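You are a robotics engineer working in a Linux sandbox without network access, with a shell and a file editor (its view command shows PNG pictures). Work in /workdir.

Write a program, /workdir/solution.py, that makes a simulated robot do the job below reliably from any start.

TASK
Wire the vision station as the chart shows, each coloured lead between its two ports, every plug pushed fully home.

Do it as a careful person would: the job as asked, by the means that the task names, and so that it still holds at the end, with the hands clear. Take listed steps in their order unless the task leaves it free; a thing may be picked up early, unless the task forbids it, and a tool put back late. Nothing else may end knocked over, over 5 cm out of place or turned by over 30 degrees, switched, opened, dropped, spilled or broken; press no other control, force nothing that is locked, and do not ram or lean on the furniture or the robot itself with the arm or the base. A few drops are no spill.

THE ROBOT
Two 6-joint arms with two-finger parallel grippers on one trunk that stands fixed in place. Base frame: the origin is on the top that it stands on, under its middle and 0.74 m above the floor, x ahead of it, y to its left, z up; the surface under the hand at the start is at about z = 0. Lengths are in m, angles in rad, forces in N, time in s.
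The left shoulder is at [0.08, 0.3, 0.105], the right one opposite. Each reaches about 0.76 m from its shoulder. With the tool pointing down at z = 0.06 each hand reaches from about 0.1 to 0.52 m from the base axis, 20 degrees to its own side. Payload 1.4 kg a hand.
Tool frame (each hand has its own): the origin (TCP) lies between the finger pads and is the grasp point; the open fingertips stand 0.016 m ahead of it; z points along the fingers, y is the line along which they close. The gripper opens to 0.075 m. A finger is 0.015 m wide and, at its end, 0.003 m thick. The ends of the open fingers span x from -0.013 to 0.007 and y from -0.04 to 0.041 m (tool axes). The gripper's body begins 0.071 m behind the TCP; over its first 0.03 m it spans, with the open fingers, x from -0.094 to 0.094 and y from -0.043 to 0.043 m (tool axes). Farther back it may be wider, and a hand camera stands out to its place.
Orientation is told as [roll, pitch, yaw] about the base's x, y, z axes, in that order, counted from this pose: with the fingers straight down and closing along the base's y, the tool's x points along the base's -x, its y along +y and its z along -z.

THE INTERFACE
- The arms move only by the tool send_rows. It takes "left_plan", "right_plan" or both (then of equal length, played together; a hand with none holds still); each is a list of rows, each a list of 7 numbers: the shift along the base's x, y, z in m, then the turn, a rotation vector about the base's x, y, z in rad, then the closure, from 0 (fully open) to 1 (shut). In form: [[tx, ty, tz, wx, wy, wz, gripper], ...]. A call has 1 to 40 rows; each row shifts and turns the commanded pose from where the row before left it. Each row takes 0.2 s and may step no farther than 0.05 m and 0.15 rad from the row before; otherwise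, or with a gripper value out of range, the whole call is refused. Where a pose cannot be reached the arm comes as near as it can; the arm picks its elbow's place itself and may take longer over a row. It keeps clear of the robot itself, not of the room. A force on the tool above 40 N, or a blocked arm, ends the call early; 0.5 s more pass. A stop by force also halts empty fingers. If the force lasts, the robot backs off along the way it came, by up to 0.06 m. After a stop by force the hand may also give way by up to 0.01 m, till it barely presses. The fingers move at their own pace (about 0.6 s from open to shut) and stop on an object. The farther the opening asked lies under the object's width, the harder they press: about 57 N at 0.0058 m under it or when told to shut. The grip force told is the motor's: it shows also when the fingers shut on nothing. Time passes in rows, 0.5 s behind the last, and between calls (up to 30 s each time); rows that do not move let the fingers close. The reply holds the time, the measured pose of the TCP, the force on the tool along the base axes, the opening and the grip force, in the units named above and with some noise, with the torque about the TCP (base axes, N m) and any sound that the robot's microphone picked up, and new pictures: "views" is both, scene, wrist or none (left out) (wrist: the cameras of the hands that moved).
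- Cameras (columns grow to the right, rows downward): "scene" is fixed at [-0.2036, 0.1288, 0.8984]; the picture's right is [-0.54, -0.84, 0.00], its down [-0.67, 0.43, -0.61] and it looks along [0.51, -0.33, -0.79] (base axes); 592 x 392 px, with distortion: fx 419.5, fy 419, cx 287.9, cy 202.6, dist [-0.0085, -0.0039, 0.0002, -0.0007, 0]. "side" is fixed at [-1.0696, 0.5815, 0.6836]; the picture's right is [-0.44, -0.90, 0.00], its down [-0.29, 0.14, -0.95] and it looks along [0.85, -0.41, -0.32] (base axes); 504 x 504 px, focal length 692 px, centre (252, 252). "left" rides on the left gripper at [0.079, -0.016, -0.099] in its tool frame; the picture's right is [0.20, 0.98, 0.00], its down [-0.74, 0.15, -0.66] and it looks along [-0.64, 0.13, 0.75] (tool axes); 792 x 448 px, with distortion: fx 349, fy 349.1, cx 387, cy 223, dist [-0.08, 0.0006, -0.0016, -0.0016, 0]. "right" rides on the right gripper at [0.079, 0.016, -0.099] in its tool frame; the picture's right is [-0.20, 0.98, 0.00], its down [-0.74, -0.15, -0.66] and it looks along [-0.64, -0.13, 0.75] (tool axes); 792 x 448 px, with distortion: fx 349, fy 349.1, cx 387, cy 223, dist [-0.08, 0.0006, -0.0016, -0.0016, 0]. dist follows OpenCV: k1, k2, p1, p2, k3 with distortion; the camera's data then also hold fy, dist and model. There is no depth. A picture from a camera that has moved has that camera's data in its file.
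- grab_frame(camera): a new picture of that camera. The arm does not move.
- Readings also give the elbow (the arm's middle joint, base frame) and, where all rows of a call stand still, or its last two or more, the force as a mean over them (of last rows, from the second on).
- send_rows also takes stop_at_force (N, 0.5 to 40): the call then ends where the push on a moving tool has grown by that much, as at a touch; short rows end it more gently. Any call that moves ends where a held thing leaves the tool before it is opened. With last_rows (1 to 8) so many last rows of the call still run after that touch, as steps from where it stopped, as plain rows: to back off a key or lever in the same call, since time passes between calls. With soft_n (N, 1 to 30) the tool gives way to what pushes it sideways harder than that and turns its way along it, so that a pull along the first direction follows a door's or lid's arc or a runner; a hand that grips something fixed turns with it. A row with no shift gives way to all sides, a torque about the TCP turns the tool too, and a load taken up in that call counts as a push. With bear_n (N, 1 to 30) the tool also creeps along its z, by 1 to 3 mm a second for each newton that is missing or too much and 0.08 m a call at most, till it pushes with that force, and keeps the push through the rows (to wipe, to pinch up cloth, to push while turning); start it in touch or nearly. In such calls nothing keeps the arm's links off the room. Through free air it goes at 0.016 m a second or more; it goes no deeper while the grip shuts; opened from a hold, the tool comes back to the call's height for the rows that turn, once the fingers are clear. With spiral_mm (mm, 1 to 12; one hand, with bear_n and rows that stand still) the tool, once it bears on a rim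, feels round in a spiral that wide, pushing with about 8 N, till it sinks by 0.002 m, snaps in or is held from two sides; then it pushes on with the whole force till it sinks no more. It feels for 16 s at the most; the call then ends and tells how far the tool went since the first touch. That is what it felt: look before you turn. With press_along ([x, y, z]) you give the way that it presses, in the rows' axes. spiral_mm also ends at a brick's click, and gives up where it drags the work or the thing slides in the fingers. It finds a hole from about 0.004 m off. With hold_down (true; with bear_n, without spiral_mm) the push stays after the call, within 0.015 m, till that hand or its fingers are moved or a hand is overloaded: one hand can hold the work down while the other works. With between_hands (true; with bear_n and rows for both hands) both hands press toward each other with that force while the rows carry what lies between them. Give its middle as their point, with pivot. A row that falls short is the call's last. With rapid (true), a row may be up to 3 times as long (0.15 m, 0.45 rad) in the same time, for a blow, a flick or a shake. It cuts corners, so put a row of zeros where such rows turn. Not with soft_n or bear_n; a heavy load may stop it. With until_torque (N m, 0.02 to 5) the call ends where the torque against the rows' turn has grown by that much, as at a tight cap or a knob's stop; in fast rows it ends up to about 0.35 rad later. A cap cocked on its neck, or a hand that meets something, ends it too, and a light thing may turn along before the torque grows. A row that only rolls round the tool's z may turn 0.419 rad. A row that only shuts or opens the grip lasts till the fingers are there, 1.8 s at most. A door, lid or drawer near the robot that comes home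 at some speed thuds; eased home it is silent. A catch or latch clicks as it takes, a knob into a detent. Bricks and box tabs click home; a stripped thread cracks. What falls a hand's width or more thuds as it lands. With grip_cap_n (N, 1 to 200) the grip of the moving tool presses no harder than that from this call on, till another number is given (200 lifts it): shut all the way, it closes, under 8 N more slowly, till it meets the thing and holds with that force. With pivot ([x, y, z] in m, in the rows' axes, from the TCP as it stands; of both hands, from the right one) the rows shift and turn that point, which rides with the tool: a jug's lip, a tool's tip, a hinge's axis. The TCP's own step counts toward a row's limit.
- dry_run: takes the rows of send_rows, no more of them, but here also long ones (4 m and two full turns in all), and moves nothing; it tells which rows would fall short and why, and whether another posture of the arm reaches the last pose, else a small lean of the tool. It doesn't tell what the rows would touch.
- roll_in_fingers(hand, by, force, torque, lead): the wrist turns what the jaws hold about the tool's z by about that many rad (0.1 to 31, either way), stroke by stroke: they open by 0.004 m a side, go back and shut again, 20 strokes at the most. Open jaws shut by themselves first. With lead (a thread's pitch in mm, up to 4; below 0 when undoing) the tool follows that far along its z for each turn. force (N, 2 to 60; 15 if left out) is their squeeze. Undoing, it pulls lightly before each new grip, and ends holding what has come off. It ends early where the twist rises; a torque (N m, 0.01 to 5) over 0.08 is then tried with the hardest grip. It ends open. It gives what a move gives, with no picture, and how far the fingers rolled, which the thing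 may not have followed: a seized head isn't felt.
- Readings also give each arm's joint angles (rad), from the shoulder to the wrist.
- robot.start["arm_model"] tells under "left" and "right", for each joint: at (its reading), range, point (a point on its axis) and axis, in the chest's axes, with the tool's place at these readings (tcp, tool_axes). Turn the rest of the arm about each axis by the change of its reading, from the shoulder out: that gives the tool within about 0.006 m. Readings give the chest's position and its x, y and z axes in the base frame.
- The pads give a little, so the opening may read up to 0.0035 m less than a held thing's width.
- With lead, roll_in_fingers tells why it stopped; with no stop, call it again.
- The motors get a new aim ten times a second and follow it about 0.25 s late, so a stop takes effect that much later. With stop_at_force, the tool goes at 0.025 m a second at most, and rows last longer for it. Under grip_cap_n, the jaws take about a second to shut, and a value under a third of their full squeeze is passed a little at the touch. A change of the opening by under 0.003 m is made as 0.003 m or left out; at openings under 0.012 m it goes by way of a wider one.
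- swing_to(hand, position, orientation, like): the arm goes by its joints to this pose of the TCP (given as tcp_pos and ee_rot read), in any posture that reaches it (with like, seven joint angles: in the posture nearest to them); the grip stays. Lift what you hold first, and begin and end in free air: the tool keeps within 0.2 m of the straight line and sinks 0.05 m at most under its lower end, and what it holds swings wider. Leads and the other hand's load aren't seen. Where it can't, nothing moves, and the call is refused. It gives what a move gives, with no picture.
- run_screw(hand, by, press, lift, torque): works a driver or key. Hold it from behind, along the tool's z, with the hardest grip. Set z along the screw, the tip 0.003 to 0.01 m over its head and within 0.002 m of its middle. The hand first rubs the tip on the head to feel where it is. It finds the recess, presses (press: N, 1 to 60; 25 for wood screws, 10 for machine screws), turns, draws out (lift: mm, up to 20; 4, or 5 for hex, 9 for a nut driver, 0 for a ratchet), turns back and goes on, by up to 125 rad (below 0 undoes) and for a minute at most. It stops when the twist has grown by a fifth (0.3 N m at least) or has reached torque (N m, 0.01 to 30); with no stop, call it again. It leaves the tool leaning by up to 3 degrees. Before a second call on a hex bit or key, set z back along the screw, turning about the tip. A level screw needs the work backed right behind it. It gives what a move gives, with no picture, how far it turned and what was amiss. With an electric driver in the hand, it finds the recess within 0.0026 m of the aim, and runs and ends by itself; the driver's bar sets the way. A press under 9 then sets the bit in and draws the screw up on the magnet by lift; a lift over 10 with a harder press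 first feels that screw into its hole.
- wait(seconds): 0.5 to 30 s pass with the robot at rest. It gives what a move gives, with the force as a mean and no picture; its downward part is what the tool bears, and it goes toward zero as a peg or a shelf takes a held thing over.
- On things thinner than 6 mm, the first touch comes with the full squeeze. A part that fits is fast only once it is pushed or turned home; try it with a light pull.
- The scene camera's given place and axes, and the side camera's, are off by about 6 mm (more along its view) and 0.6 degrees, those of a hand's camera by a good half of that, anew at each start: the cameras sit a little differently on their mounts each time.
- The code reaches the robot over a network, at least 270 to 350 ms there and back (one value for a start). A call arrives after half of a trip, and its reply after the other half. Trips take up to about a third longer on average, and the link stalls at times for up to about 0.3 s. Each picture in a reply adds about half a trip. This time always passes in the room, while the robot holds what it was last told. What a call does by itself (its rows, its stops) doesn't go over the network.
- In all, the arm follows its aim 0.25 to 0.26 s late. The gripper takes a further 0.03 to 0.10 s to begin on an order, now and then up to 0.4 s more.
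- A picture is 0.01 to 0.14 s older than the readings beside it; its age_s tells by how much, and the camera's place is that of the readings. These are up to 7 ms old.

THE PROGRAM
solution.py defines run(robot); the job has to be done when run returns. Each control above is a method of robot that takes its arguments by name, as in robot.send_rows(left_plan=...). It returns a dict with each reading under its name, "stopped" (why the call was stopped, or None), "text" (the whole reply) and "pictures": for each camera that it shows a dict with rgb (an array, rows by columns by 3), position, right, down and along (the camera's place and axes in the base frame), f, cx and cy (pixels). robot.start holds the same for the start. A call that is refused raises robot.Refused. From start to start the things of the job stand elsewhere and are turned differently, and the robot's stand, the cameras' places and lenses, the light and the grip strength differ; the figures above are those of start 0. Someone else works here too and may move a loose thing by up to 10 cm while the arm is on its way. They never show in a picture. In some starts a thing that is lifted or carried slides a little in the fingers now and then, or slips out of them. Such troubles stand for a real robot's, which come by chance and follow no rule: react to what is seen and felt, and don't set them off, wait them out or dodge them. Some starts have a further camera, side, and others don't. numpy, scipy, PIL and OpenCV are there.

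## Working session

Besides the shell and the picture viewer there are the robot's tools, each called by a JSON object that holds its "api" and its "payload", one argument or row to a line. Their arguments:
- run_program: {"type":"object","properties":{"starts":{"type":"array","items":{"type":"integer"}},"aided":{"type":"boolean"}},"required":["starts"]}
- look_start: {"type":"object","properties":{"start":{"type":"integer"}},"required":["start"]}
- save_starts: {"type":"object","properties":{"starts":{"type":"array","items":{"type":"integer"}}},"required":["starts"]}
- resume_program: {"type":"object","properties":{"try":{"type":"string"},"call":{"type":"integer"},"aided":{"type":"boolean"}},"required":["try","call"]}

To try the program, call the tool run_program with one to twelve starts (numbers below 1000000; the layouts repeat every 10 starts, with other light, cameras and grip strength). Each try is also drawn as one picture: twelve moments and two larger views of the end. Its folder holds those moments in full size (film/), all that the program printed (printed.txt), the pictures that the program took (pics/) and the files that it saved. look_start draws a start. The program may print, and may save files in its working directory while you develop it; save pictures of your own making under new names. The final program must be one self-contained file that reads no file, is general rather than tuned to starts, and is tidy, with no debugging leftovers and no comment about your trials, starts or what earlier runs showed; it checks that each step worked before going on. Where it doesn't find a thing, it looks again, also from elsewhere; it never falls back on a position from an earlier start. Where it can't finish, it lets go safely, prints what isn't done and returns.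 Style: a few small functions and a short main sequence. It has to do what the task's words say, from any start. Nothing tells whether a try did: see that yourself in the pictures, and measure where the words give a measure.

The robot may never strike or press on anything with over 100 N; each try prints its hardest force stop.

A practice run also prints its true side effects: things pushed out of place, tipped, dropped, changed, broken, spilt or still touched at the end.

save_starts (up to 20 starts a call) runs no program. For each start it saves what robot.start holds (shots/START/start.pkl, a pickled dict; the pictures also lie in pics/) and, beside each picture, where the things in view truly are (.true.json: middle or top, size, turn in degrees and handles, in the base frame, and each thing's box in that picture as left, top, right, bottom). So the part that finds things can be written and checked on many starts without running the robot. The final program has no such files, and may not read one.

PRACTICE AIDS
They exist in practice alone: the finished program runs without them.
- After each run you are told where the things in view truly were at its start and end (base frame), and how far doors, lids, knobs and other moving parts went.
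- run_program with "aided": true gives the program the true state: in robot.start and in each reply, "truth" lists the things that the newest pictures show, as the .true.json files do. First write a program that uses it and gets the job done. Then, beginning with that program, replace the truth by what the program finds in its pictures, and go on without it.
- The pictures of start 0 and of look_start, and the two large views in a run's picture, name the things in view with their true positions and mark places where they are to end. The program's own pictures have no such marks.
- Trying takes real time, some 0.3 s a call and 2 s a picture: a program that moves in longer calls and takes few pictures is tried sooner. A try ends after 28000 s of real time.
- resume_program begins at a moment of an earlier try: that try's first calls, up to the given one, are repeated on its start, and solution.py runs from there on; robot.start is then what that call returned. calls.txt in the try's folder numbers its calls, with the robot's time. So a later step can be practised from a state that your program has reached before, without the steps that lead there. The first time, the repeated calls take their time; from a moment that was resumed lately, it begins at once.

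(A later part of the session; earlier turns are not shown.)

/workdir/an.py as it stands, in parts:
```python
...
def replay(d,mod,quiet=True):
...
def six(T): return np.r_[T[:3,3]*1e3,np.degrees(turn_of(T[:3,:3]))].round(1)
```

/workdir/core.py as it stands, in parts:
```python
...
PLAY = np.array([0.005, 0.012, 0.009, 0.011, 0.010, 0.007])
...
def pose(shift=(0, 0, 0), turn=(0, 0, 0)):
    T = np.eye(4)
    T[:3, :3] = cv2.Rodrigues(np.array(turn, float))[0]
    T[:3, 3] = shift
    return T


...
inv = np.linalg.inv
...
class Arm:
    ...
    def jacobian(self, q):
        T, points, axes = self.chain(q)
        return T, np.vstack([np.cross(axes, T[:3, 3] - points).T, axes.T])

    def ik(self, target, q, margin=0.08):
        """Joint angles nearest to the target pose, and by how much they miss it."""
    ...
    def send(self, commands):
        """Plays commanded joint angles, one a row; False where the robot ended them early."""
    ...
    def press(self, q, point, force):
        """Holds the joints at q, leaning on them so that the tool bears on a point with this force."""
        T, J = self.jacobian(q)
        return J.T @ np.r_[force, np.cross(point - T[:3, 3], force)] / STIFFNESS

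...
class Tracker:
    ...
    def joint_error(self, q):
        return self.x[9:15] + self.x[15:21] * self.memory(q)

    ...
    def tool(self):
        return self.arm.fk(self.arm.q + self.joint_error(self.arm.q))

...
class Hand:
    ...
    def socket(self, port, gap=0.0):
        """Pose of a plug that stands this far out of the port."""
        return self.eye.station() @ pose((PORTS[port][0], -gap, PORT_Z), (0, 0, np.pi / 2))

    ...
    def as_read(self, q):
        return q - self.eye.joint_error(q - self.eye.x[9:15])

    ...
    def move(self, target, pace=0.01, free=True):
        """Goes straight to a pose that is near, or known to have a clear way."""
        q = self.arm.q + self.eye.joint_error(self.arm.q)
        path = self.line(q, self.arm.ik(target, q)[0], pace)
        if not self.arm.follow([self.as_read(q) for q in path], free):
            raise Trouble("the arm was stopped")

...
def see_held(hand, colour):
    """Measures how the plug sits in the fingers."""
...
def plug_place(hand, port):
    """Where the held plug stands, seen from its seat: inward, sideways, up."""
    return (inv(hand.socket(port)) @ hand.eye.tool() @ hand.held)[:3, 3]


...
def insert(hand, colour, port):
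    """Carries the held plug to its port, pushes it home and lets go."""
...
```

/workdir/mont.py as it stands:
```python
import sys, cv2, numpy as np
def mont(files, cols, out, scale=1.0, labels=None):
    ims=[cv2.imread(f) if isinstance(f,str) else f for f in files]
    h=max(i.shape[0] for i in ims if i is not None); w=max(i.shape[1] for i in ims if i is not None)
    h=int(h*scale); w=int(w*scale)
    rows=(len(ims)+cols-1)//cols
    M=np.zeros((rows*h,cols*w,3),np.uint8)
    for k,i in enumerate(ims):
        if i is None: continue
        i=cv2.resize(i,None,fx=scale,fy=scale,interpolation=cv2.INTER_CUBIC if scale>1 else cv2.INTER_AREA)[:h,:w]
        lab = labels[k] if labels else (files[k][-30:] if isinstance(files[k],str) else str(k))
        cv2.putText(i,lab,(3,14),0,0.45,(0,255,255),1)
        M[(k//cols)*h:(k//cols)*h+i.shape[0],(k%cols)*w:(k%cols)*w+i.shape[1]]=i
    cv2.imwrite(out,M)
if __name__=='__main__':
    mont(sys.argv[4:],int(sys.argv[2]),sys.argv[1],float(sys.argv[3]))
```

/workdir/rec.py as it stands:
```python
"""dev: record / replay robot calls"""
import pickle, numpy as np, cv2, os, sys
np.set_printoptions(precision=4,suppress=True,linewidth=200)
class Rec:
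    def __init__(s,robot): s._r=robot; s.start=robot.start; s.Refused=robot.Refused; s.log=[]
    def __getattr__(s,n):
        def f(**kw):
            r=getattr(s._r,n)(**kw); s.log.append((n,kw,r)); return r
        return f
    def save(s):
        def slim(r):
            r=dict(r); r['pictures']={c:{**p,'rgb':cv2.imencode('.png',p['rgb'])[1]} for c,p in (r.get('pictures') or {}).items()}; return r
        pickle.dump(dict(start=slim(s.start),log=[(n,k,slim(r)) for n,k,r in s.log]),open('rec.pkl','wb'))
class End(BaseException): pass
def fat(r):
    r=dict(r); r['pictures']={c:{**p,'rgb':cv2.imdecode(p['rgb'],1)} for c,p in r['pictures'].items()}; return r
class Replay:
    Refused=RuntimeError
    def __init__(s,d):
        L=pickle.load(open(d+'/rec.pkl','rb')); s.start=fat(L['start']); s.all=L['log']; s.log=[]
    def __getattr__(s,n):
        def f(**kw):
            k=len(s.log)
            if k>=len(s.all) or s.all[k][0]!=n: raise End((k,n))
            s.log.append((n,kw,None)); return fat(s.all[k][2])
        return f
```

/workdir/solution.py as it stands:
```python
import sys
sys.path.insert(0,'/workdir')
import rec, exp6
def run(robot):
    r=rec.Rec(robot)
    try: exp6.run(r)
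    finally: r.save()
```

```bash
cd /workdir; wc -l runs/011_start0/printed.txt; grep -v "  F \[\|\] F \[" runs/011_start0/printed.txt | cut -c1-150 | head -150
```

```text
386 runs/011_start0/printed.txt
[17] search green ['CAMERA', 'LAN'] ['(-42 -109 6 y-36)', '(-174 -15 6 y-34)'] 375
[19]  pick (-174 -15 6 y-34) tilt 0.65
[25]   width 0.0161
[25]  insert CAMERA
[26]   held True [ 0.5  0.7  0.9 -0.1 -0.6  0.3] seen 14
[29]   held True [-0.5  1.   1.   0.1  0.2  0.5] seen 26
[31]   held True [-1.   1.1  1.3  0.1  0.3  0.3] seen 26
[34]   aimed [-10.3   0.3   0.6]
[39]   PUSH CAMERA True [-0.1  0.2  0.9]
[44] search green ['LAN'] ['(-15 -96 6 y-18)'] 541
[46]  pick (-15 -96 6 y-18) tilt 0.65
[52]   width 0.0161
[52]  insert LAN
[53]   held True [-2.3  1.   0.1  0.6  2.4  0.4] seen 17
[56]   held True [-2.9  1.2  0.7  0.4  1.1  0.4] seen 24
[58]   held True [-2.3  1.   1.1  1.  -0.5  0.3] seen 19
[60]   aimed [-9.5  0.3  0.2]
[65]   PUSH LAN True [1.1 0.7 0.4]
[73] search blue ['USB', 'BEACON'] ['(44 -78 7 y22)', '(193 -15 7 y23)'] 599
[75]  pick (44 -78 7 y22) tilt 0.65
[82]   width 0.0161
[82]  insert USB
[83]   held True [-1.4  1.   0.9  1.  -0.3  0.4] seen 22
[86]   held True [-1.7  0.9  0.9  0.7 -0.3  0.2] seen 26
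[88]   held True [-1.2  0.9  1.1  0.4 -1.1  0.5] seen 22
[92]   aimed [-8.3  1.7 -2.2]
move ended early: stopped in row 4 (right hand): the arm was blocked; the commanded pose is now the measured one
[99]   PUSH USB False [-7.8  0.2  0.8]
[101]   held True [-0.5  0.9  0.8  0.  -1.1  0.5] seen 21
[103]   held True [-0.6  0.9  0.8  0.  -1.1  0.6] seen 21
[108]   aimed [-6.6 -1.2 -1.2]
move ended early: stopped in row 2 (right hand): the force on the tool passed its limit at 43 N (the readings are from after the stop); the commanded 
[114]   PUSH USB False [-7.9 -3.6 -1.8]
[116]   held True [-1.   0.9  0.9  0.2 -0.9  0.3] seen 20
[118]   held True [-1.1  0.8  1.   0.3 -0.9  0.1] seen 20
[123]   aimed [-7.7 -1.5 -0.3]
move ended early: stopped in row 4 (right hand): the arm was blocked; the commanded pose is now the measured one
[128]   PUSH USB False [-9.9 -3.1 -3.3]
[130]   held True [-0.9  0.8  0.9  0.3 -1.   0.1] seen 20
[132]   held True [-0.6  0.8  0.9  0.2 -1.3  0.4] seen 20
[137]   aimed [-7.1 -2.   0.2]
move ended early: stopped in row 4 (right hand): the arm was blocked; the commanded pose is now the measured one
[142]   PUSH USB False [-9.4 -4.  -3.6]
blue lead: the plug does not go in
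[143]  > recover
[143]  > put_down
[151] search blue ['USB', 'BEACON'] ['(89 -61 9 y3)', '(195 -19 6 y-3)'] 416
[153]  pick (89 -61 9 y3) tilt 0.65
blue lead: the fingers did not close on it
[161]  > recover
[169] search blue ['USB', 'BEACON'] ['(92 -50 6 y-2)', '(181 -18 7 y38)'] 631
[171]  pick (92 -50 6 y-2) tilt 0.65
[179]   width 0.0161
[179]  insert USB
[180]   held True [-2.6  0.9 -1.1 -0.3  0.9  0. ] seen 26
[183]   held True [-1.8  0.9 -1.2  0.4  0.2  0. ] seen 27
[185]   held True [-1.5  1.1 -1.   1.  -0.8  0.7] seen 21
[190]   aimed [-7.3 -0.6 -1.4]
move ended early: stopped in row 4 (right hand): the arm was blocked; the commanded pose is now the measured one
[195]   PUSH USB False [-8.6 -1.9 -2.2]
[197]   held True [-0.4  0.7 -1.4  0.3 -1.1  0.5] seen 22
[199]   held True [-1.   0.9 -1.3  0.4 -0.8  0.7] seen 21
[204]   aimed [-6.4 -1.6  1.2]
move ended early: stopped in row 4 (right hand): the arm was blocked; the commanded pose is now the measured one
[209]   PUSH USB False [-8.4 -3.4 -3.1]
[211]   held True [-0.6  0.6 -1.3  0.3 -1.1  0.3] seen 22
[213]   held True [-0.7  0.9 -1.3  0.3 -0.9  0.8] seen 21
[218]   aimed [-6.5 -1.1  0.8]
move ended early: stopped in row 4 (right hand): the arm was blocked; the commanded pose is now the measured one
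[223]   PUSH USB False [-8.6 -2.9 -2.9]
[225]   held True [-1.   0.8 -1.2  0.2 -0.7  0.6] seen 24
[227]   held True [-1.1  0.9 -1.2  0.2 -0.7  0.7] seen 22
[232]   aimed [-6.5 -1.6  0.5]
move ended early: stopped in row 3 (right hand): the arm was blocked; the commanded pose is now the measured one
[238]   PUSH USB False [-6.9 -2.9  0.1]
blue lead: the plug does not go in
[239]  > recover
[239]  > put_down
[247] search blue ['USB', 'BEACON'] ['(88 -63 8 y4)', '(191 -49 6 y-185)'] 475
[249]  pick (88 -63 8 y4) tilt 0.65
blue lead: the fingers did not close on it
[257]  > recover
[265] search blue ['USB', 'BEACON'] ['(97 -58 7 y-1)', '(179 -19 8 y37)'] 567
[267]  pick (97 -58 7 y-1) tilt 0.65
[276]   width 0.0161
[276]  insert USB
[277]   held True [-0.9  0.6 -1.6  0.3  0.3 -0.2] seen 24
[280]   held True [-0.8  1.1 -1.6  0.5 -0.   0.7] seen 27
[282]   held True [-0.5  1.2 -1.4  1.  -0.9  1.2] seen 21
[285]   aimed [-7.7 -1.2 -1.4]
move ended early: stopped in row 4 (right hand): the arm was blocked; the commanded pose is now the measured one
[290]   PUSH USB False [-9.4 -3.  -2.6]
[292]   held True [-0.4  0.7 -1.5  0.3 -0.7  0. ] seen 23
[294]   held True [ 0.1  0.7 -1.6  0.5 -1.2  0.4] seen 21
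[299]   aimed [-6.5 -1.2  1.1]
[306]   PUSH USB False [-71.2   8.5 -36.6]
move ended early: stopped in row 4 (right hand): the force on the tool passed its limit at 47 N (the readings are from after the stop); the commanded 
blue lead: the arm was stopped
[307]  > recover
[307]  > put_down
[318] search blue ['USB', 'BEACON'] ['(90 -86 10 y-1)', '(156 -37 6 y42)'] 599
[320]  pick (156 -37 6 y42) tilt 0.65
[329]   width 0.0161
[329]  insert BEACON
[330]   held True [-1.8  1.2  1.3  1.2 -2.   0.8] seen 18
[333]   held True [-0.9  0.7  1.   0.6 -1.9  0.2] seen 17
[335]   held True [-1.9  0.7  1.1  0.2 -1.1 -0.2] seen 15
[340]   aimed [-8.2  0.1 -5.8]
[347]   PUSH BEACON False [-9.9 -3.9 -9.9]
[349]   held True [-1.3  0.6  1.   0.6 -1.5 -0.3] seen 17
[351]   held True [-1.   0.5  0.9  0.8 -1.7 -0.2] seen 14
[356]   aimed [-7.8 -1.9 -0.8]
[363]   PUSH BEACON False [-9.7 -6.3 -7.2]
[365]   held True [-2.3  0.9  1.2  0.7 -0.7  0.1] seen 17
[367]   held True [-1.3  0.6  1.   0.6 -1.2 -0.3] seen 15
[372]   aimed [-7.5  1.5 -0.3]
[379]   PUSH BEACON False [-2.8  1.1 -0.8]
[381]   held True [-0.7  0.6  1.   0.4 -2.4  0. ] seen 14
[383]   held True [-1.5  0.7  1.5  0.6 -2.5  0.1] seen 17
[388]   aimed [-8.4 -0.5  2.4]
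[395]   PUSH BEACON False [-8.9 -4.4 -3.4]
blue lead: the plug does not go in
[396]  > recover
[396]  > put_down
[404] search blue ['USB', 'BEACON'] ['(91 -80 7 y-0)', '(22 -48 6 y-44)'] 462
[406]  pick (91 -80 7 y-0) tilt 0.65
[413]   width 0.0161
[413]  insert BEACON
[414]   held True [-1.4  0.7 -0.4  0.1 -0.4  0.1] seen 25
[417]   held True [ 0.3  0.5 -0.7  0.7 -2.   0.4] seen 18
[419]   held True [-1.3  0.7 -0.2  1.2 -0.7  0.1] seen 14
[424]   aimed [-8.  -0.   0.5]
[431]   PUSH BEACON False [-3.7 -0.3  0.1]
[433]   held True [-1.4  0.8 -0.4  0.4  0.   0.4] seen 14
[435]   held True [-1.2  0.7 -0.5  0.5 -0.1  0.3] seen 14
[440]   aimed [-5.8 -1.8  2.6]
[447]   PUSH BEACON False [-6.  -5.3 -1.2]
[449]   held True [-1.1  0.8 -0.6  0.5 -0.3  0.7] seen 16
[451]   held True [-1.1  0.7 -0.6  0.5 -0.2  0.5] seen 15
[456]   aimed [-6.8  0.8 -0.2]
[463]   PUSH BEACON False [-2.  -0.4 -0.3]
[465]   held True [-1.4  0.7 -0.4  0.2  0.   0.2] seen 14
[467]   held True [-1.5  0.7 -0.4  0.4  0.2  0.1] seen 14
[472]   aimed [-13.2  -1.1  -1.4]
[479]   PUSH BEACON False [-7.1 -4.1 -7.8]
blue lead: the plug does not go in
[480]  > recover
[480]  > put_down
[488] search blue ['USB', 'BEACON'] ['(95 -83 6 y-4)', '(18 -41 7 y-39)'] 522
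[490]  pick (95 -83 6 y-4) tilt 0.65
```

View /workdir/runs/011_start0/film.png

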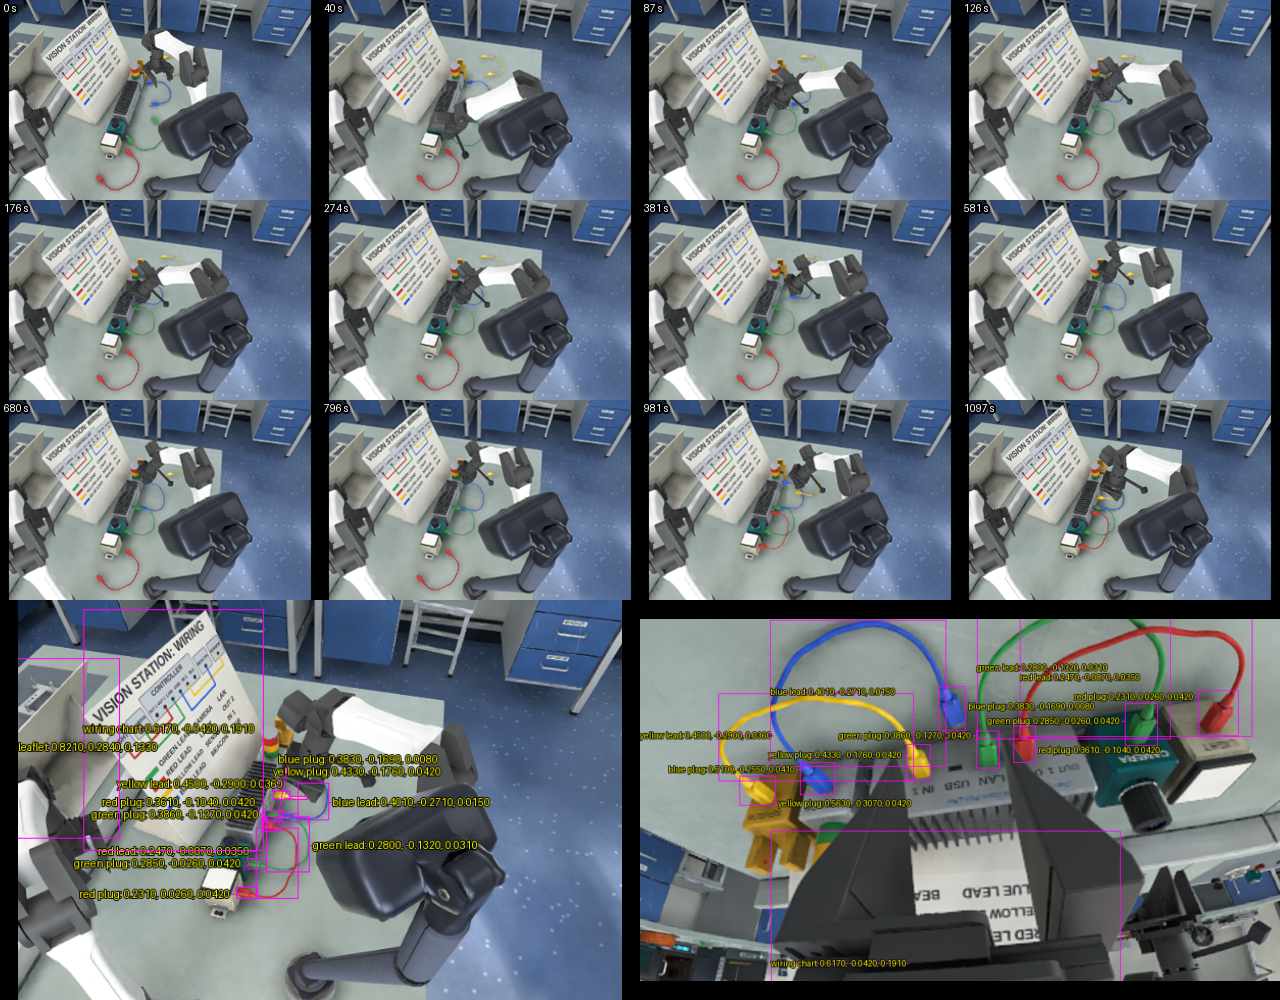

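```bash
cd /workdir && awk '/^\[(3[4-9]|6[0-5]|9[2-9]|10[89]|11[0-4]|12[3-8]|13[7-9]|14[0-2]|299|30[0-6]|34[0-7]|37[2-9]|42[4-9]|43[01]|45[6-9]|46[0-3])\]/' runs/011_start0/printed.txt | cut -c1-100; grep -n "^\[49[0-9]\]\|^\[5[0-9][0-9]\]" runs/011_start0/printed.txt | grep -v held | cut -d: -f2- | cut -c1-110 | head -60
```

```text
[34]   aimed [-10.3   0.3   0.6]
[35]       [-8.4  0.3  1.2] F [-3.3 -0.7  1.6] 
[36]       [-4.2 -0.5  1.6] F [-6.7 -0.8 -0.9] 
[37]       [ 0.3 -1.6  2.8] F [-12.4  -1.   -0.5] 
[38]       [ 4.2 -2.1  3.6] F [-22.3  -0.7   3.5] snap
[39]       [-0.1  0.2  0.9] F [ 1.4  0.4 -2.6] 
[39]   PUSH CAMERA True [-0.1  0.2  0.9]
[60]   aimed [-9.5  0.3  0.2]
[61]       [-7.6  0.6  0.9] F [-1.7 -1.6  1.1] 
[62]       [-3.9  0.6  1.3] F [-6.3 -0.9 -1.2] 
[63]       [-0.2  0.5  2.1] F [-14.4  -0.3  -1.4] 
[64]       [5.1 0.1 3.4] F [-17.   -1.1  -3.2] snap
[65]       [1.1 0.7 0.4] F [1.6 0.  0. ] 
[65]   PUSH LAN True [1.1 0.7 0.4]
[92]   aimed [-8.3  1.7 -2.2]
[93]       [-7.5  1.6 -1.8] F [-4.5 -0.7  0.5] 
[94]       [-6.8  1.5 -1.2] F [-9.1 -0.1  0.2] 
[95]       [-5.1  1.6 -0.4] F [-14.4   0.1   0.6] 
[96]       [-3.6  1.4  0.4] F [-21.1  -0.1  -0.3] 
[97]       [-2.6  1.6  1. ] F [-26.9   0.5   0.2] 
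[98]       [-22.2   5.6  -7.5] F [-0.3  0.3 -0.5] 
[99]       [-7.8  0.2  0.8] F [-1.3  0.4  1.3] 
[99]   PUSH USB False [-7.8  0.2  0.8]
[108]   aimed [-6.6 -1.2 -1.2]
[109]       [-5.6 -1.3 -0.8] F [-11.2   0.6   3.7] 
[110]       [-4.6 -1.2 -1.2] F [-15.8   1.    3.8] 
[111]       [-3.4 -1.2 -0.8] F [-26.9   2.    8.6] 
[112]       [-1.7 -1.2  0.1] F [-34.2   2.7  11.3] 
[113]       [-21.5   1.6  -8.7] F [ 0.1 -0.1  0.3] 
[114]       [-7.9 -3.6 -1.8] F [-0.8 -0.3  0.6] 
[114]   PUSH USB False [-7.9 -3.6 -1.8]
[123]   aimed [-7.7 -1.5 -0.3]
[124]       [-6.6 -1.5 -0.5] F [-10.5  -0.4   3.4] 
[125]       [-5.5 -1.4 -0.8] F [-15.    1.8   4. ] 
[126]       [-4.1 -1.3 -0.5] F [-21.1   2.6   5. ] 
[127]       [-26.    4.  -11.2] F [-1.1  0.4 -0.3] 
[128]       [-9.9 -3.1 -3.3] F [-0.4 -0.4  0.5] 
[128]   PUSH USB False [-9.9 -3.1 -3.3]
[137]   aimed [-7.1 -2.   0.2]
[138]       [-6.1 -2.2  0.1] F [-7.8  0.   3. ] 
[139]       [-5.1 -2.1 -1.6] F [-14.8   1.    6.5] 
[140]       [-3.6 -2.2 -1.2] F [-22.6   2.4   7. ] 
[141]       [-24.4   2.7 -10.7] F [-0.3  0.3  0. ] 
[142]       [-9.4 -4.  -3.6] F [-0.4  0.4  0.5] 
[142]   PUSH USB False [-9.4 -4.  -3.6]
[299]   aimed [-6.5 -1.2  1.1]
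[300]       [-5.4 -1.1  0.7] F [-9.8  1.3  2.6] 
[301]       [-4.3 -0.9 -0.4] F [-13.8  -0.1   4.4] 
[302]       [-2.9 -1.   0.1] F [-23.1   1.1   5.3] 
[303]       [-1.3 -0.9  0.4] F [-32.8   2.9   9.2] 
[304]       [-6.  -0.3  6.9] F [-2.7 -2.9 -0.2] 
[305]       [-5.3  5.6 29.3] F [-4.  -2.  -1.3] 
[306]       [-71.2   8.5 -36.6] F [-2.1  4.1 15.7] 
[306]   PUSH USB False [-71.2   8.5 -36.6]
[340]   aimed [-8.2  0.1 -5.8]
[341]       [-7.9 -1.7 -7.8] F [-1.6 -1.  -0.7] 
[342]       [-6.9 -1.3 -7.1] F [-5.2 -2.1  1.6] 
[343]       [-5.  -0.5 -6.6] F [-12.   -1.    1.7] 
[344]       [-3.7  0.2 -5.7] F [-18.4  -2.    2.1] 
[345]       [-2.2  0.6 -5.3] F [-22.6  -0.3   0.7] 
[346]       [-0.6  1.2 -4.4] F [-27.9  -0.2   1.6] 
[347]       [-9.9 -3.9 -9.9] F [-0.1 -1.   0.8] 
[347]   PUSH BEACON False [-9.9 -3.9 -9.9]
[372]   aimed [-7.5  1.5 -0.3]
[373]       [-6.3  0.3 -0.3] F [-5.  -0.4  4.4] 
[374]       [-4.8  1.2  0.3] F [-10.1   0.5   2.2] 
[375]       [-2.6  2.   1.3] F [-15.3   0.6  -0.8] 
[376]       [0.8 3.  1.8] F [-24.9   3.2   1.9] 
[377]       [2.9 3.7 2.5] F [-28.2   1.7  -2.2] 
[378]       [4.6 4.1 3.2] F [-35.2   2.   -3.8] 
[379]       [-2.8  1.1 -0.8] F [ 1.6 -0.1  3. ] 
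[379]   PUSH BEACON False [-2.8  1.1 -0.8]
[424]   aimed [-8.  -0.   0.5]
[425]       [-7.2 -1.   0.7] F [-2.5 -0.4  4.2] 
[426]       [-6.  -0.2  1.3] F [-10.3   0.4   3.6] 
[427]       [-2.4  1.2  1.6] F [-13.8  -0.1   2.4] 
[428]       [-0.4  2.   2.8] F [-23.1   0.1   0.6] 
[429]       [1.8 2.5 3.3] F [-28.5   0.7  -2.3] 
[430]       [4.3 3.  4. ] F [-30.8  -1.3  -1.8] 
[431]       [-3.7 -0.3  0.1] F [-0.8 -0.9  3.7] 
[431]   PUSH BEACON False [-3.7 -0.3  0.1]
[456]   aimed [-6.8  0.8 -0.2]
[457]       [-5.7 -0.1  0. ] F [-3.4  0.4  4.2] 
[458]       [-4.2  0.3  0.8] F [-9.5  0.1 -0.1] 
[459]       [-1.8  1.1  1.4] F [-15.5   1.1  -0.7] 
[460]       [0.7 1.8 2.2] F [-20.9   0.3   0.4] 
[461]       [2.8 2.5 3. ] F [-24.4   0.1   0.5] 
[462]       [4.7 3.  3.9] F [-30.   -1.3  -2.1] 
[463]       [-2.  -0.4 -0.3] F [ 0.5 -0.5 -0.7] 
[463]   PUSH BEACON False [-2.  -0.4 -0.3]
[490]  pick (95 -83 6 y-4) tilt 0.65
[496]   width 0.0161
[496]  insert BEACON
[507]   aimed [-9.5  0.1 -2.1]
[508]       [-8.9 -0.9 -3.6] F [-2.6  0.1  1.2] 
[509]       [-7.9 -0.8 -4.1] F [-6.4 -0.3  1.3] 
[510]       [-14.   -5.5  -8.6] F [ 0.4 -1.3  0.2] 
[510]   PUSH BEACON False [-14.   -5.5  -8.6]
[519]   aimed [-8.2  0.4 -0.2]
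[520]       [-7.3 -0.1 -0.1] F [-1.8  0.1  3.7] 
[521]       [-5.3  0.5  0.4] F [-6.9  1.3  1.1] 
[522]       [-1.9  1.3  1.2] F [-16.3   2.5  -0.9] 
[523]       [0.3 1.9 1.8] F [-20.4   2.   -0.9] 
[524]       [2.8 2.6 2.8] F [-23.6   0.   -2. ] 
[525]       [5.7 3.1 3.7] F [-30.3   0.5  -5.9] 
[526]       [-1.9  0.  -0.2] F [ 1.3 -1.1  0.1] 
[526]   PUSH BEACON False [-1.9  0.  -0.2]
[535]   aimed [-4.2 -0.7 -0.3]
[536]       [-1.2  1.9 -0.6] F [-2.8  0.3  1.3] 
[537]       [ 0.3  2.9 -0. ] F [-6.9  0.7  1.8] 
[538]       [2.4 3.5 0.9] F [-12.6   0.2   0.3] 
[539]       [5.  4.  1.5] F [-20.5   1.3  -2. ] 
[540]       [8.2 4.8 2. ] F [-28.3   2.8   1.2] snap
[541]       [ 2.3  2.3 -1. ] F [ 0.9 -1.1  4.1] 
[541]   PUSH BEACON True [ 2.3  2.3 -1. ]
[546] search red ['LIGHT', 'OUT 2'] ['(-237 -27 6 y-28)', '(-379 57 6 y-31)'] 406
[548]  pick (-237 -27 6 y-28) tilt 0.6
[557]   width 0.0161
[557]  insert OUT 2
[568]   aimed [-10.5   1.5  -2.6]
[569]       [-6.7 -0.9 -0.5] F [-1.8  0.9 -0.8] 
[570]       [-4.8 -0.7  0.4] F [-9.1  1.1  1.6] 
[571]       [-1.2 -0.4  1.9] F [-13.4   0.9  -0.8] 
[572]       [ 3.2 -0.5  2.8] F [-14.6   0.5  -4.6] 
[573]       [ 6.1 -0.6  4. ] F [-20.4   0.1  -2.6] snap
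[574]       [ 0.9 -0.8 -0.1] F [ 0.1 -0.5 -0.2] 
[574]   PUSH OUT 2 True [ 0.9 -0.8 -0.1]
[579] search red ['LIGHT'] ['(-212 -40 7 y8)'] 258
[581]  pick (-212 -40 7 y8) tilt 0.65
[590]   width 0.0161
[590]  insert LIGHT
```

```bash
cd /workdir && cp core.py runs/011_start0/core.py && cat >> rec.py <<'E'
def freeze(hand):
    import copy
    robot,reply=hand.arm.robot,hand.arm.reply; hand.arm.robot=None; hand.arm.reply={k:v for k,v in reply.items() if k!='pictures'}
    b=pickle.dumps(hand); hand.arm.robot,hand.arm.reply=robot,reply; return b
def thaw(b,robot):
    hand=pickle.loads(b); hand.arm.robot=robot; return hand
E
cat > tmp/snap.py <<'E'
import sys; sys.path.insert(0,'/workdir')
from an import *
import pickle
S={}
old=core.see_held
def f(h,*a):
    r=old(h,*a); S[len(h.arm.robot.log)]=rec.freeze(h); return r
core.see_held=f
replay('runs/011_start0','core')
pickle.dump(S,open('runs/011_start0/snaps.pkl','wb')); print(sorted(S))
E
python3 tmp/snap.py; sed -n 84,92p runs/011_start0/calls.txt | cut -c1-200; grep -n "" runs/011_start0/calls.txt | head -3 | cut -c1-200
cat > exp7.py <<'E'
"""dev: fine positioning in free air"""
import core, rec, pickle
from core import *
def run(robot):
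    h=rec.thaw(pickle.load(open('/workdir/runs/011_start0/snaps.pkl','rb'))[88],robot); arm=h.arm; port='USB'
    def err(q): return ((arm.q-q)*1e3).round(1)
    rng=np.random.default_rng(0)
    for name,amps,hold in (('a',(2,1.7,1.45,1.3,1.15,1.0,0.85,0.7),2),('b',(2.5,2.2,1.9,1.7,1.5,1.35,1.2,1.05,0.9,0.7),1),('c',np.linspace(2,0.8,18),1),('d',np.linspace(1.6,0.7,14),2)):
        h.move(h.socket(port,0.03)@inv(h.held)); see_held(h,'blue')
        T=h.socket(port,0.009+0.005)@inv(h.held); h.move(T,0.004)
        q=h.as_read(arm.ik(T,arm.q)[0]); bias=arm.lead.mean(0)
        print(name,'start',(plug_place(h,port)*1e3).round(1),err(q),'lead',(arm.lead*1e3).round(0).tolist())
        for k in range(7):
            c=q+bias
            arm.send([c+(-1)**i*a*PLAY for i,a in enumerate(amps) for _ in range(hold)]+[c])
            print('  ',(plug_place(h,port)*1e3).round(1),err(q),(bias*1e3).round(1)); bias=bias+(q-arm.q)*(1 if k==0 else 0.6)
        for k in range(2):
            see_held(h,'blue'); print('   look',(plug_place(h,port)*1e3).round(1))
E
sed -i 's/exp6/exp7/g' solution.py
```

```text
[26, 29, 31, 53, 56, 58, 83, 86, 88, 101, 103, 116, 118, 130, 132, 180, 183, 185, 197, 199, 211, 213, 225, 227, 277, 280, 282, 292, 294, 330, 333, 335, 349, 351, 365, 367, 381, 383, 414, 417, 419, 433, 435, 449, 451, 465, 467, 497, 500, 502, 512, 514, 528, 530, 558, 561, 563, 591, 594, 596, 638, 641, 666, 669, 671, 697, 700, 702]
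84 123.7 s dry_run
85 125.9 s send_rows
86 126.3 s grab_frame
87 128.3 s send_rows
88 128.6 s grab_frame
89 130.4 s send_rows
90 131.7 s send_rows
91 133.0 s send_rows
92 134.5 s send_rows
1:1 2.0 s send_rows
2:2 2.3 s grab_frame
3:3 6.1 s send_rows
```

{"api": "resume_program", "payload": {
  "try": "011_start0",
  "call": 88,
  "aided": true
}}

```text
start 0: the program ran to its end; ended at 285 s after 48 calls; force stops 0; side effects: station blue lead a is still touched; picture: runs/012_start0/film.png
truly, at the start (base frame, m): green lead middle [0.198, -0.113, 0.004]; green plug middle [0.287, -0.18, 0.008], turned -81.0 degrees; green plug middle [0.26, -0.022, 0.008], turned -81.0 degrees; red lead middle [0.113, 0.071, 0.004]; red plug middle [0.205, 0.012, 0.008], turned -75.0 degrees; red plug middle [0.165, 0.167, 0.008], turned -75.0 degrees; yellow lead middle [0.563, -0.522, 0.004]; yellow plug middle [0.517, -0.423, 0.008], turned -22.0 degrees; yellow plug middle [0.665, -0.483, 0.008], turned -22.0 degrees; blue lead middle [0.425, -0.33, 0.004]; blue plug middle [0.379, -0.231, 0.008], turned -22.0 degrees; blue plug middle [0.527, -0.292, 0.008], turned -22.0 degrees; wiring chart middle [0.617, -0.042, 0.191], turned -55.0 degrees; leaflet middle [0.821, 0.284, 0.133], turned 135.0 degrees
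truly, at the end (base frame, m): green lead middle [0.28, -0.132, 0.032]; green plug middle [0.386, -0.127, 0.042], turned -45.0 degrees; green plug middle [0.285, -0.026, 0.042], turned -45.0 degrees; red lead middle [0.113, 0.071, 0.004]; red plug middle [0.205, 0.012, 0.008], turned -75.0 degrees; red plug middle [0.165, 0.167, 0.008], turned -75.0 degrees; yellow lead middle [0.563, -0.522, 0.004]; yellow plug middle [0.517, -0.423, 0.008], turned -22.0 degrees; yellow plug middle [0.665, -0.483, 0.008], turned -22.0 degrees; blue lead middle [0.406, -0.271, 0.018]; blue plug middle [0.4, -0.165, 0.043], turned -46.0 degrees; blue plug middle [0.521, -0.283, 0.008], turned -55.0 degrees; wiring chart middle [0.617, -0.042, 0.191], turned -55.0 degrees; leaflet middle [0.821, 0.284, 0.133], turned 135.0 degrees
-8.3  2.9 -1.8 -0.9]
   look [-13.7  -1.   -0.7]
   look [-13.7  -1.   -0.7]
b start [-15.1  -0.9  -1. ] [-2.6  3.1 -2.   4.8  1.7 -1.6] lead [[-8.0, -11.0, -16.0, -15.0, -14.0, -11.0], [3.0, 12.0, 6.0, 7.0, 7.0, 4.0]]
   [-14.   -0.4   1.1] [-2.6 -2.2 -1.1  1.5 -4.  -4.8] [-2.4  0.2 -4.9 -4.1 -3.5 -3.4]
   [-12.8  -0.5   0. ] [ 4.1 -0.2  2.6 -9.6  8.7  6.6] [ 0.2  2.4 -3.8 -5.7  0.5  1.3]
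   [-14.7   1.1  -0.4] [ 0.7 -2.7  4.3 -0.6 -2.6 -1.5] [-2.3  2.5 -5.4  0.1 -4.7 -2.7]
   [-13.4   0.    0.3] [ 1.8  0.7 -1.6 -0.2  2.5  2.3] [-2.7  4.1 -8.   0.5 -3.1 -1.8]
   [-14.4  -0.6  -1.1] [-1.5  2.3  1.2 -1.9  1.5  2.9] [-3.7  3.7 -7.   0.6 -4.6 -3.1]
   [-12.9   0.2   0.2] [ 0.4  2.6 -2.6 -0.9 -3.2 -1.9] [-2.9  2.3 -7.7  1.7 -5.6 -4.9]
   [-14.1  -0.1  -0. ] [-1.   1.2 -1.7  2.2 -1.5 -0.7] [-3.1  0.7 -6.1  2.2 -3.6 -3.8]
   look [-14.8  -0.7  -0.2]
   look [-14.9  -0.8  -0.2]
c start [-14.2   0.3  -0.5] [ 1.6  0.4  1.1 -0.5  2.5  0.8] lead [[-9.0, -11.0, -17.0, -10.0, -16.0, -12.0], [2.0, 12.0, 5.0, 10.0, 6.0, 3.0]]
   [-14.   -0.8   0.2] [-1.2  2.  -3.6  3.2  0.9 -1.6] [-3.4  0.4 -6.  -0.1 -5.1 -4.3]
   [-14.7   1.2  -0.3] [ 1.  -2.4  3.1  1.  -1.9  0.1] [-2.2 -1.6 -2.4 -3.4 -5.9 -2.7]
   [-14.1  -1.4   0.3] [-4.6 -0.6  0.8 -2.8 -2.2 -0.6] [-2.8 -0.1 -4.3 -4.  -4.8 -2.8]
   [-13.7   0.3   0. ] [ 2.8 -1.6  2.6 -4.   4.1  4.5] [-0.1  0.2 -4.7 -2.3 -3.5 -2.5]
   [-13.8   1.7  -0.7] [ 3.1  1.9 -0.1  1.3 -2.4 -0.2] [-1.7  1.2 -6.3  0.1 -5.9 -5.2]
   [-13.8   1.   -0.2] [ 4.   0.3 -0.1  0.7  2.5 -0.5] [-3.6 -0.  -6.2 -0.6 -4.5 -5.1]
   [-13.6  -0.4   1.6] [-1.6 -3.7 -0.7 -0.5 -2.5  0.8] [-6.  -0.2 -6.2 -1.  -6.  -4.8]
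   look [-13.   -1.8   1.8]
   look [-12.9  -1.8   1.9]
d start [-14.1  -0.4  -0.3] [-2.8 -1.3  4.4 -6.1 -3.3  1.7] lead [[-10.0, -10.0, -20.0, -6.0, -15.0, -12.0], [3.0, 13.0, 4.0, 12.0, 8.0, 2.0]]
   [-14.7   0.6  -1.3] [-0.1  3.1 -0.5  4.  -2.  -2.9] [-3.3  1.5 -7.7  2.9 -3.3 -4.8]
   [-13.8   0.5   0.9] [ 2.1 -3.4  0.8 -0.4  1.7  2.4] [-3.2 -1.6 -7.1 -1.2 -1.3 -1.9]
   [-13.3  -0.5   1.3] [-0.8 -1.5 -2.  -0.7 -0.8  0.5] [-4.5  0.4 -7.6 -0.9 -2.3 -3.3]
   [-14.   -0.1  -0.3] [-0.6  0.8  0.5 -0.9 -0.9 -0.7] [-4.   1.3 -6.4 -0.5 -1.9 -3.6]
   [-13.5   0.2  -0. ] [ 0.1  0.6  0.3 -2.3 -1.9 -0.4] [-3.6  0.8 -6.7  0.  -1.3 -3.2]
   [-14.6  -0.9  -0.3] [-1.4 -0.6  1.8 -1.3  2.9  0.3] [-3.7  0.5 -6.9  1.4 -0.2 -3. ]
   [-13.4  -1.    1. ] [-0.6 -0.5 -2.4 -0.5  2.5  1.2] [-2.8  0.8 -8.   2.2 -1.9 -3.2]
   look [-13.5  -2.8   0.7]
   look [-13.5  -2.8   0.7]
```

```bash
cd /workdir && cat > exp7.py <<'E'
"""dev: pecks and pushes under the camera"""
import core, rec, pickle
from core import *
from an import six
def run(robot):
    h=rec.thaw(pickle.load(open('/workdir/runs/011_start0/snaps.pkl','rb'))[88],robot); arm=h.arm; port='USB'
    def look(tag,loose=0.003):
        pre=(plug_place(h,port)*1e3).round(1); F=(np.array(arm.reply['right_wrist_force'])@h.socket(port)[:3,:3]).round(1); heard=arm.reply.get('heard','')
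        h.eye.P[15:21,15:21]+=np.diag(np.square(loose*np.array([1,1,1,2,2,2])))
        see_held(h,'blue'); e=(h.eye.joint_error(arm.q)*1e3).round(0)
        tau=arm.jacobian(arm.q)[1].T@np.r_[arm.reply['right_wrist_force'],arm.reply['right_torque']]
        print(tag,'read',pre,'seen',six(inv(h.socket(port))@h.eye.tool()@h.held),'F',F,'err',e,'tau',tau.round(1),heard)
    aim=np.zeros(2)
    def goal(gap): return h.socket(port,gap)@pose((0,*aim))@inv(h.held)
    for k in range(14):
        h.move(goal(0.016),0.004)
        h.move(goal(0.0105),0.002); look('%d near'%k); e=plug_place(h,port)[1:]
        q=arm.q; T=h.socket(port); base=arm.command
        for f in (2,5):
            arm.send([base+arm.press(q,T[:3,3],f*T[:3,0])]*3); look('   %d N'%f)
        arm.send([base]*2)
        aim-=0.6*e if k<6 else 0.6*(e-np.array([(1,0),(-1,0),(0,1),(0,-1)][k%4])*0.001)
    for k in range(8):
        h.move(goal(0.016),0.004)
        h.move(goal(0.0105),0.002); look('%d near'%k); e=plug_place(h,port)[1:]; aim-=0.6*e
        if np.abs(e).max()<0.0006: break
    base=arm.command; q=arm.q
    for f in (3,6,9,12,15,18,21,24):
        arm.send([base+arm.press(q,T[:3,3],f*T[:3,0])]*3); look('   %d N'%f,0.006)
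        if arm.reply.get('heard'): break
    arm.send([arm.q]*2); look('relaxed',0.01)
E
```

```text
(no output)
```

{"api": "resume_program", "payload": {
  "try": "011_start0",
  "call": 88,
  "aided": true
}}

```text
start 0: the program ran to its end; ended at 313 s after 154 calls; force stops 0; side effects: station blue lead a is still touched; picture: runs/013_start0/film.png
truly, at the start (base frame, m): green lead middle [0.198, -0.113, 0.004]; green plug middle [0.287, -0.18, 0.008], turned -81.0 degrees; green plug middle [0.26, -0.022, 0.008], turned -81.0 degrees; red lead middle [0.113, 0.071, 0.004]; red plug middle [0.205, 0.012, 0.008], turned -75.0 degrees; red plug middle [0.165, 0.167, 0.008], turned -75.0 degrees; yellow lead middle [0.563, -0.522, 0.004]; yellow plug middle [0.517, -0.423, 0.008], turned -22.0 degrees; yellow plug middle [0.665, -0.483, 0.008], turned -22.0 degrees; blue lead middle [0.425, -0.33, 0.004]; blue plug middle [0.379, -0.231, 0.008], turned -22.0 degrees; blue plug middle [0.527, -0.292, 0.008], turned -22.0 degrees; wiring chart middle [0.617, -0.042, 0.191], turned -55.0 degrees; leaflet middle [0.821, 0.284, 0.133], turned 135.0 degrees
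truly, at the end (base frame, m): green lead middle [0.28, -0.132, 0.032]; green plug middle [0.386, -0.127, 0.042], turned -45.0 degrees; green plug middle [0.285, -0.026, 0.042], turned -45.0 degrees; red lead middle [0.113, 0.071, 0.004]; red plug middle [0.205, 0.012, 0.008], turned -75.0 degrees; red plug middle [0.165, 0.167, 0.008], turned -75.0 degrees; yellow lead middle [0.563, -0.522, 0.004]; yellow plug middle [0.517, -0.423, 0.008], turned -22.0 degrees; yellow plug middle [0.665, -0.483, 0.008], turned -22.0 degrees; blue lead middle [0.407, -0.267, 0.018]; blue plug middle [0.403, -0.159, 0.044], turned -45.0 degrees; blue plug middle [0.521, -0.283, 0.008], turned -56.0 degrees; wiring chart middle [0.617, -0.042, 0.191], turned -55.0 degrees; leaflet middle [0.821, 0.284, 0.133], turned 135.0 degrees
7 -1.6  0.9] seen [-10.6  -1.3   1.   -0.1   0.7  -0.4] F [-1.9  0.2  0.1] err [-5. -6. 14. 15. 20.  8.] tau [-0.1  0.   0.5  0.4  0.  -0. ] 
2 near read [-11.7   0.   -1.2] seen [-11.6  -0.5  -1.3   0.1   0.2  -0.2] F [-2.1  0.8  0.1] err [-5. -6. 15. 13. 23. 10.] tau [-0.   0.1  0.6  0.5 -0.   0.1] 
3 near read [-11.1   0.6  -1.3] seen [-10.6   0.5  -1.4   0.   -0.3   0.2] F [-1.2  0.4 -0.9] err [-5. -5. 14. 13. 22. 11.] tau [-0.   0.4  0.7  0.4 -0.   0. ] 
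4 near read [-10.    0.3   0.2] seen [-10.2   0.6   0.5   0.    0.1   0.2] F [-2.8  0.8 -0.5] err [-4. -6. 14. 14. 22. 11.] tau [-0.1  0.3  1.1  0.7  0.   0. ] 
5 near read [-10.6   0.2   0.8] seen [-10.8  -0.1   0.7   0.1  -0.1   0.1] F [-1.3 -0.3 -1.3] err [-5. -6. 13. 15. 23. 10.] tau [-0.3  0.5  0.8  0.4  0.2 -0. ] 
6 near read [-9.8 -1.6  0.4] seen [-10.1  -1.5   0.4  -0.2   0.3  -0.3] F [-2.1  0.3 -0.3] err [-5. -5. 13. 15. 22.  9.] tau [-0.2  0.2  0.7  0.5  0.1 -0. ] 
7 near read [-11.5  -0.1  -0.4] seen [-11.4  -0.2  -0.6  -0.2  -0.1  -0.3] F [-1.5  0.5 -0.5] err [-5. -5. 13. 15. 23.  9.] tau [ 0.   0.3  0.7  0.4 -0.  -0. ] 
   3 N read [-7.6 -1.6  1.7] seen [-8.4 -1.8  1.4 -0.5 -0.7 -0.4] F [-5.8 -0.2  0.6] err [-6. -5. 13. 17. 23. 10.] tau [-0.9 -0.   1.3  1.   0.3 -0. ] 
   6 N read [-7.8 -1.9  1.9] seen [-8.2 -1.9  1.4 -0.5 -0.8 -0.4] F [-9.3  1.1  0.2] err [-5. -5. 14. 18. 26. 11.] tau [-0.9  0.3  2.6  1.8  0.4  0. ] 
   9 N read [-7.4 -1.9  1.8] seen [-8.3 -1.8  1.4 -0.6 -0.8 -0.3] F [-13.2   1.5   0.5] err [-6. -6. 16. 20. 26. 10.] tau [-1.4  0.4  3.7  2.6  0.6  0. ] 
   12 N read [-7.5 -1.7  1.9] seen [-7.8 -1.8  1.3 -0.4 -1.1 -0.3] F [-13.3   1.5   0. ] err [-7. -6. 16. 22. 26. 11.] tau [-1.4  0.7  4.   2.8  0.6  0.1] 
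   15 N read [-7.  -1.9  1.8] seen [-8.1 -1.7  1.4 -0.4 -1.  -0.4] F [-18.5   0.9   1.7] err [-8. -5. 16. 25. 24.  8.] tau [-2.3  0.2  4.7  3.4  1.   0.1] 
   18 N read [-7.9 -1.8  1.7] seen [-8.3 -1.7  1.4 -0.4 -0.8 -0.3] F [-21.6   1.4  -0.3] err [-8. -5. 16. 27. 26. 10.] tau [-2.6  1.   6.3  4.3  1.1  0.1] 
   21 N read [-7.6 -1.6  1.9] seen [-8.3 -1.7  1.4 -0.4 -0.8 -0.4] F [-22.1   1.    0.3] err [-9. -5. 16. 29. 26. 10.] tau [-2.8  0.9  6.2  4.4  1.2  0.1] 
   24 N read [-7.4 -1.7  2. ] seen [-8.1 -1.7  1.4 -0.5 -0.9 -0.3] F [-26.4   0.8  -0.3] err [-9. -5. 17. 31. 29. 10.] tau [-3.5  1.3  7.6  5.2  1.5  0.1] 
relaxed read [-12.6  -0.3  -1.3] seen [-7.9 -0.6  1.9 -1.  -0.6 -0.2] F [ 0.6 -0.9 -0.3] err [-5. -5. 12. 17. 25. 10.] tau [-0.2  0.1 -0.1 -0.1  0.1 -0. ]
```

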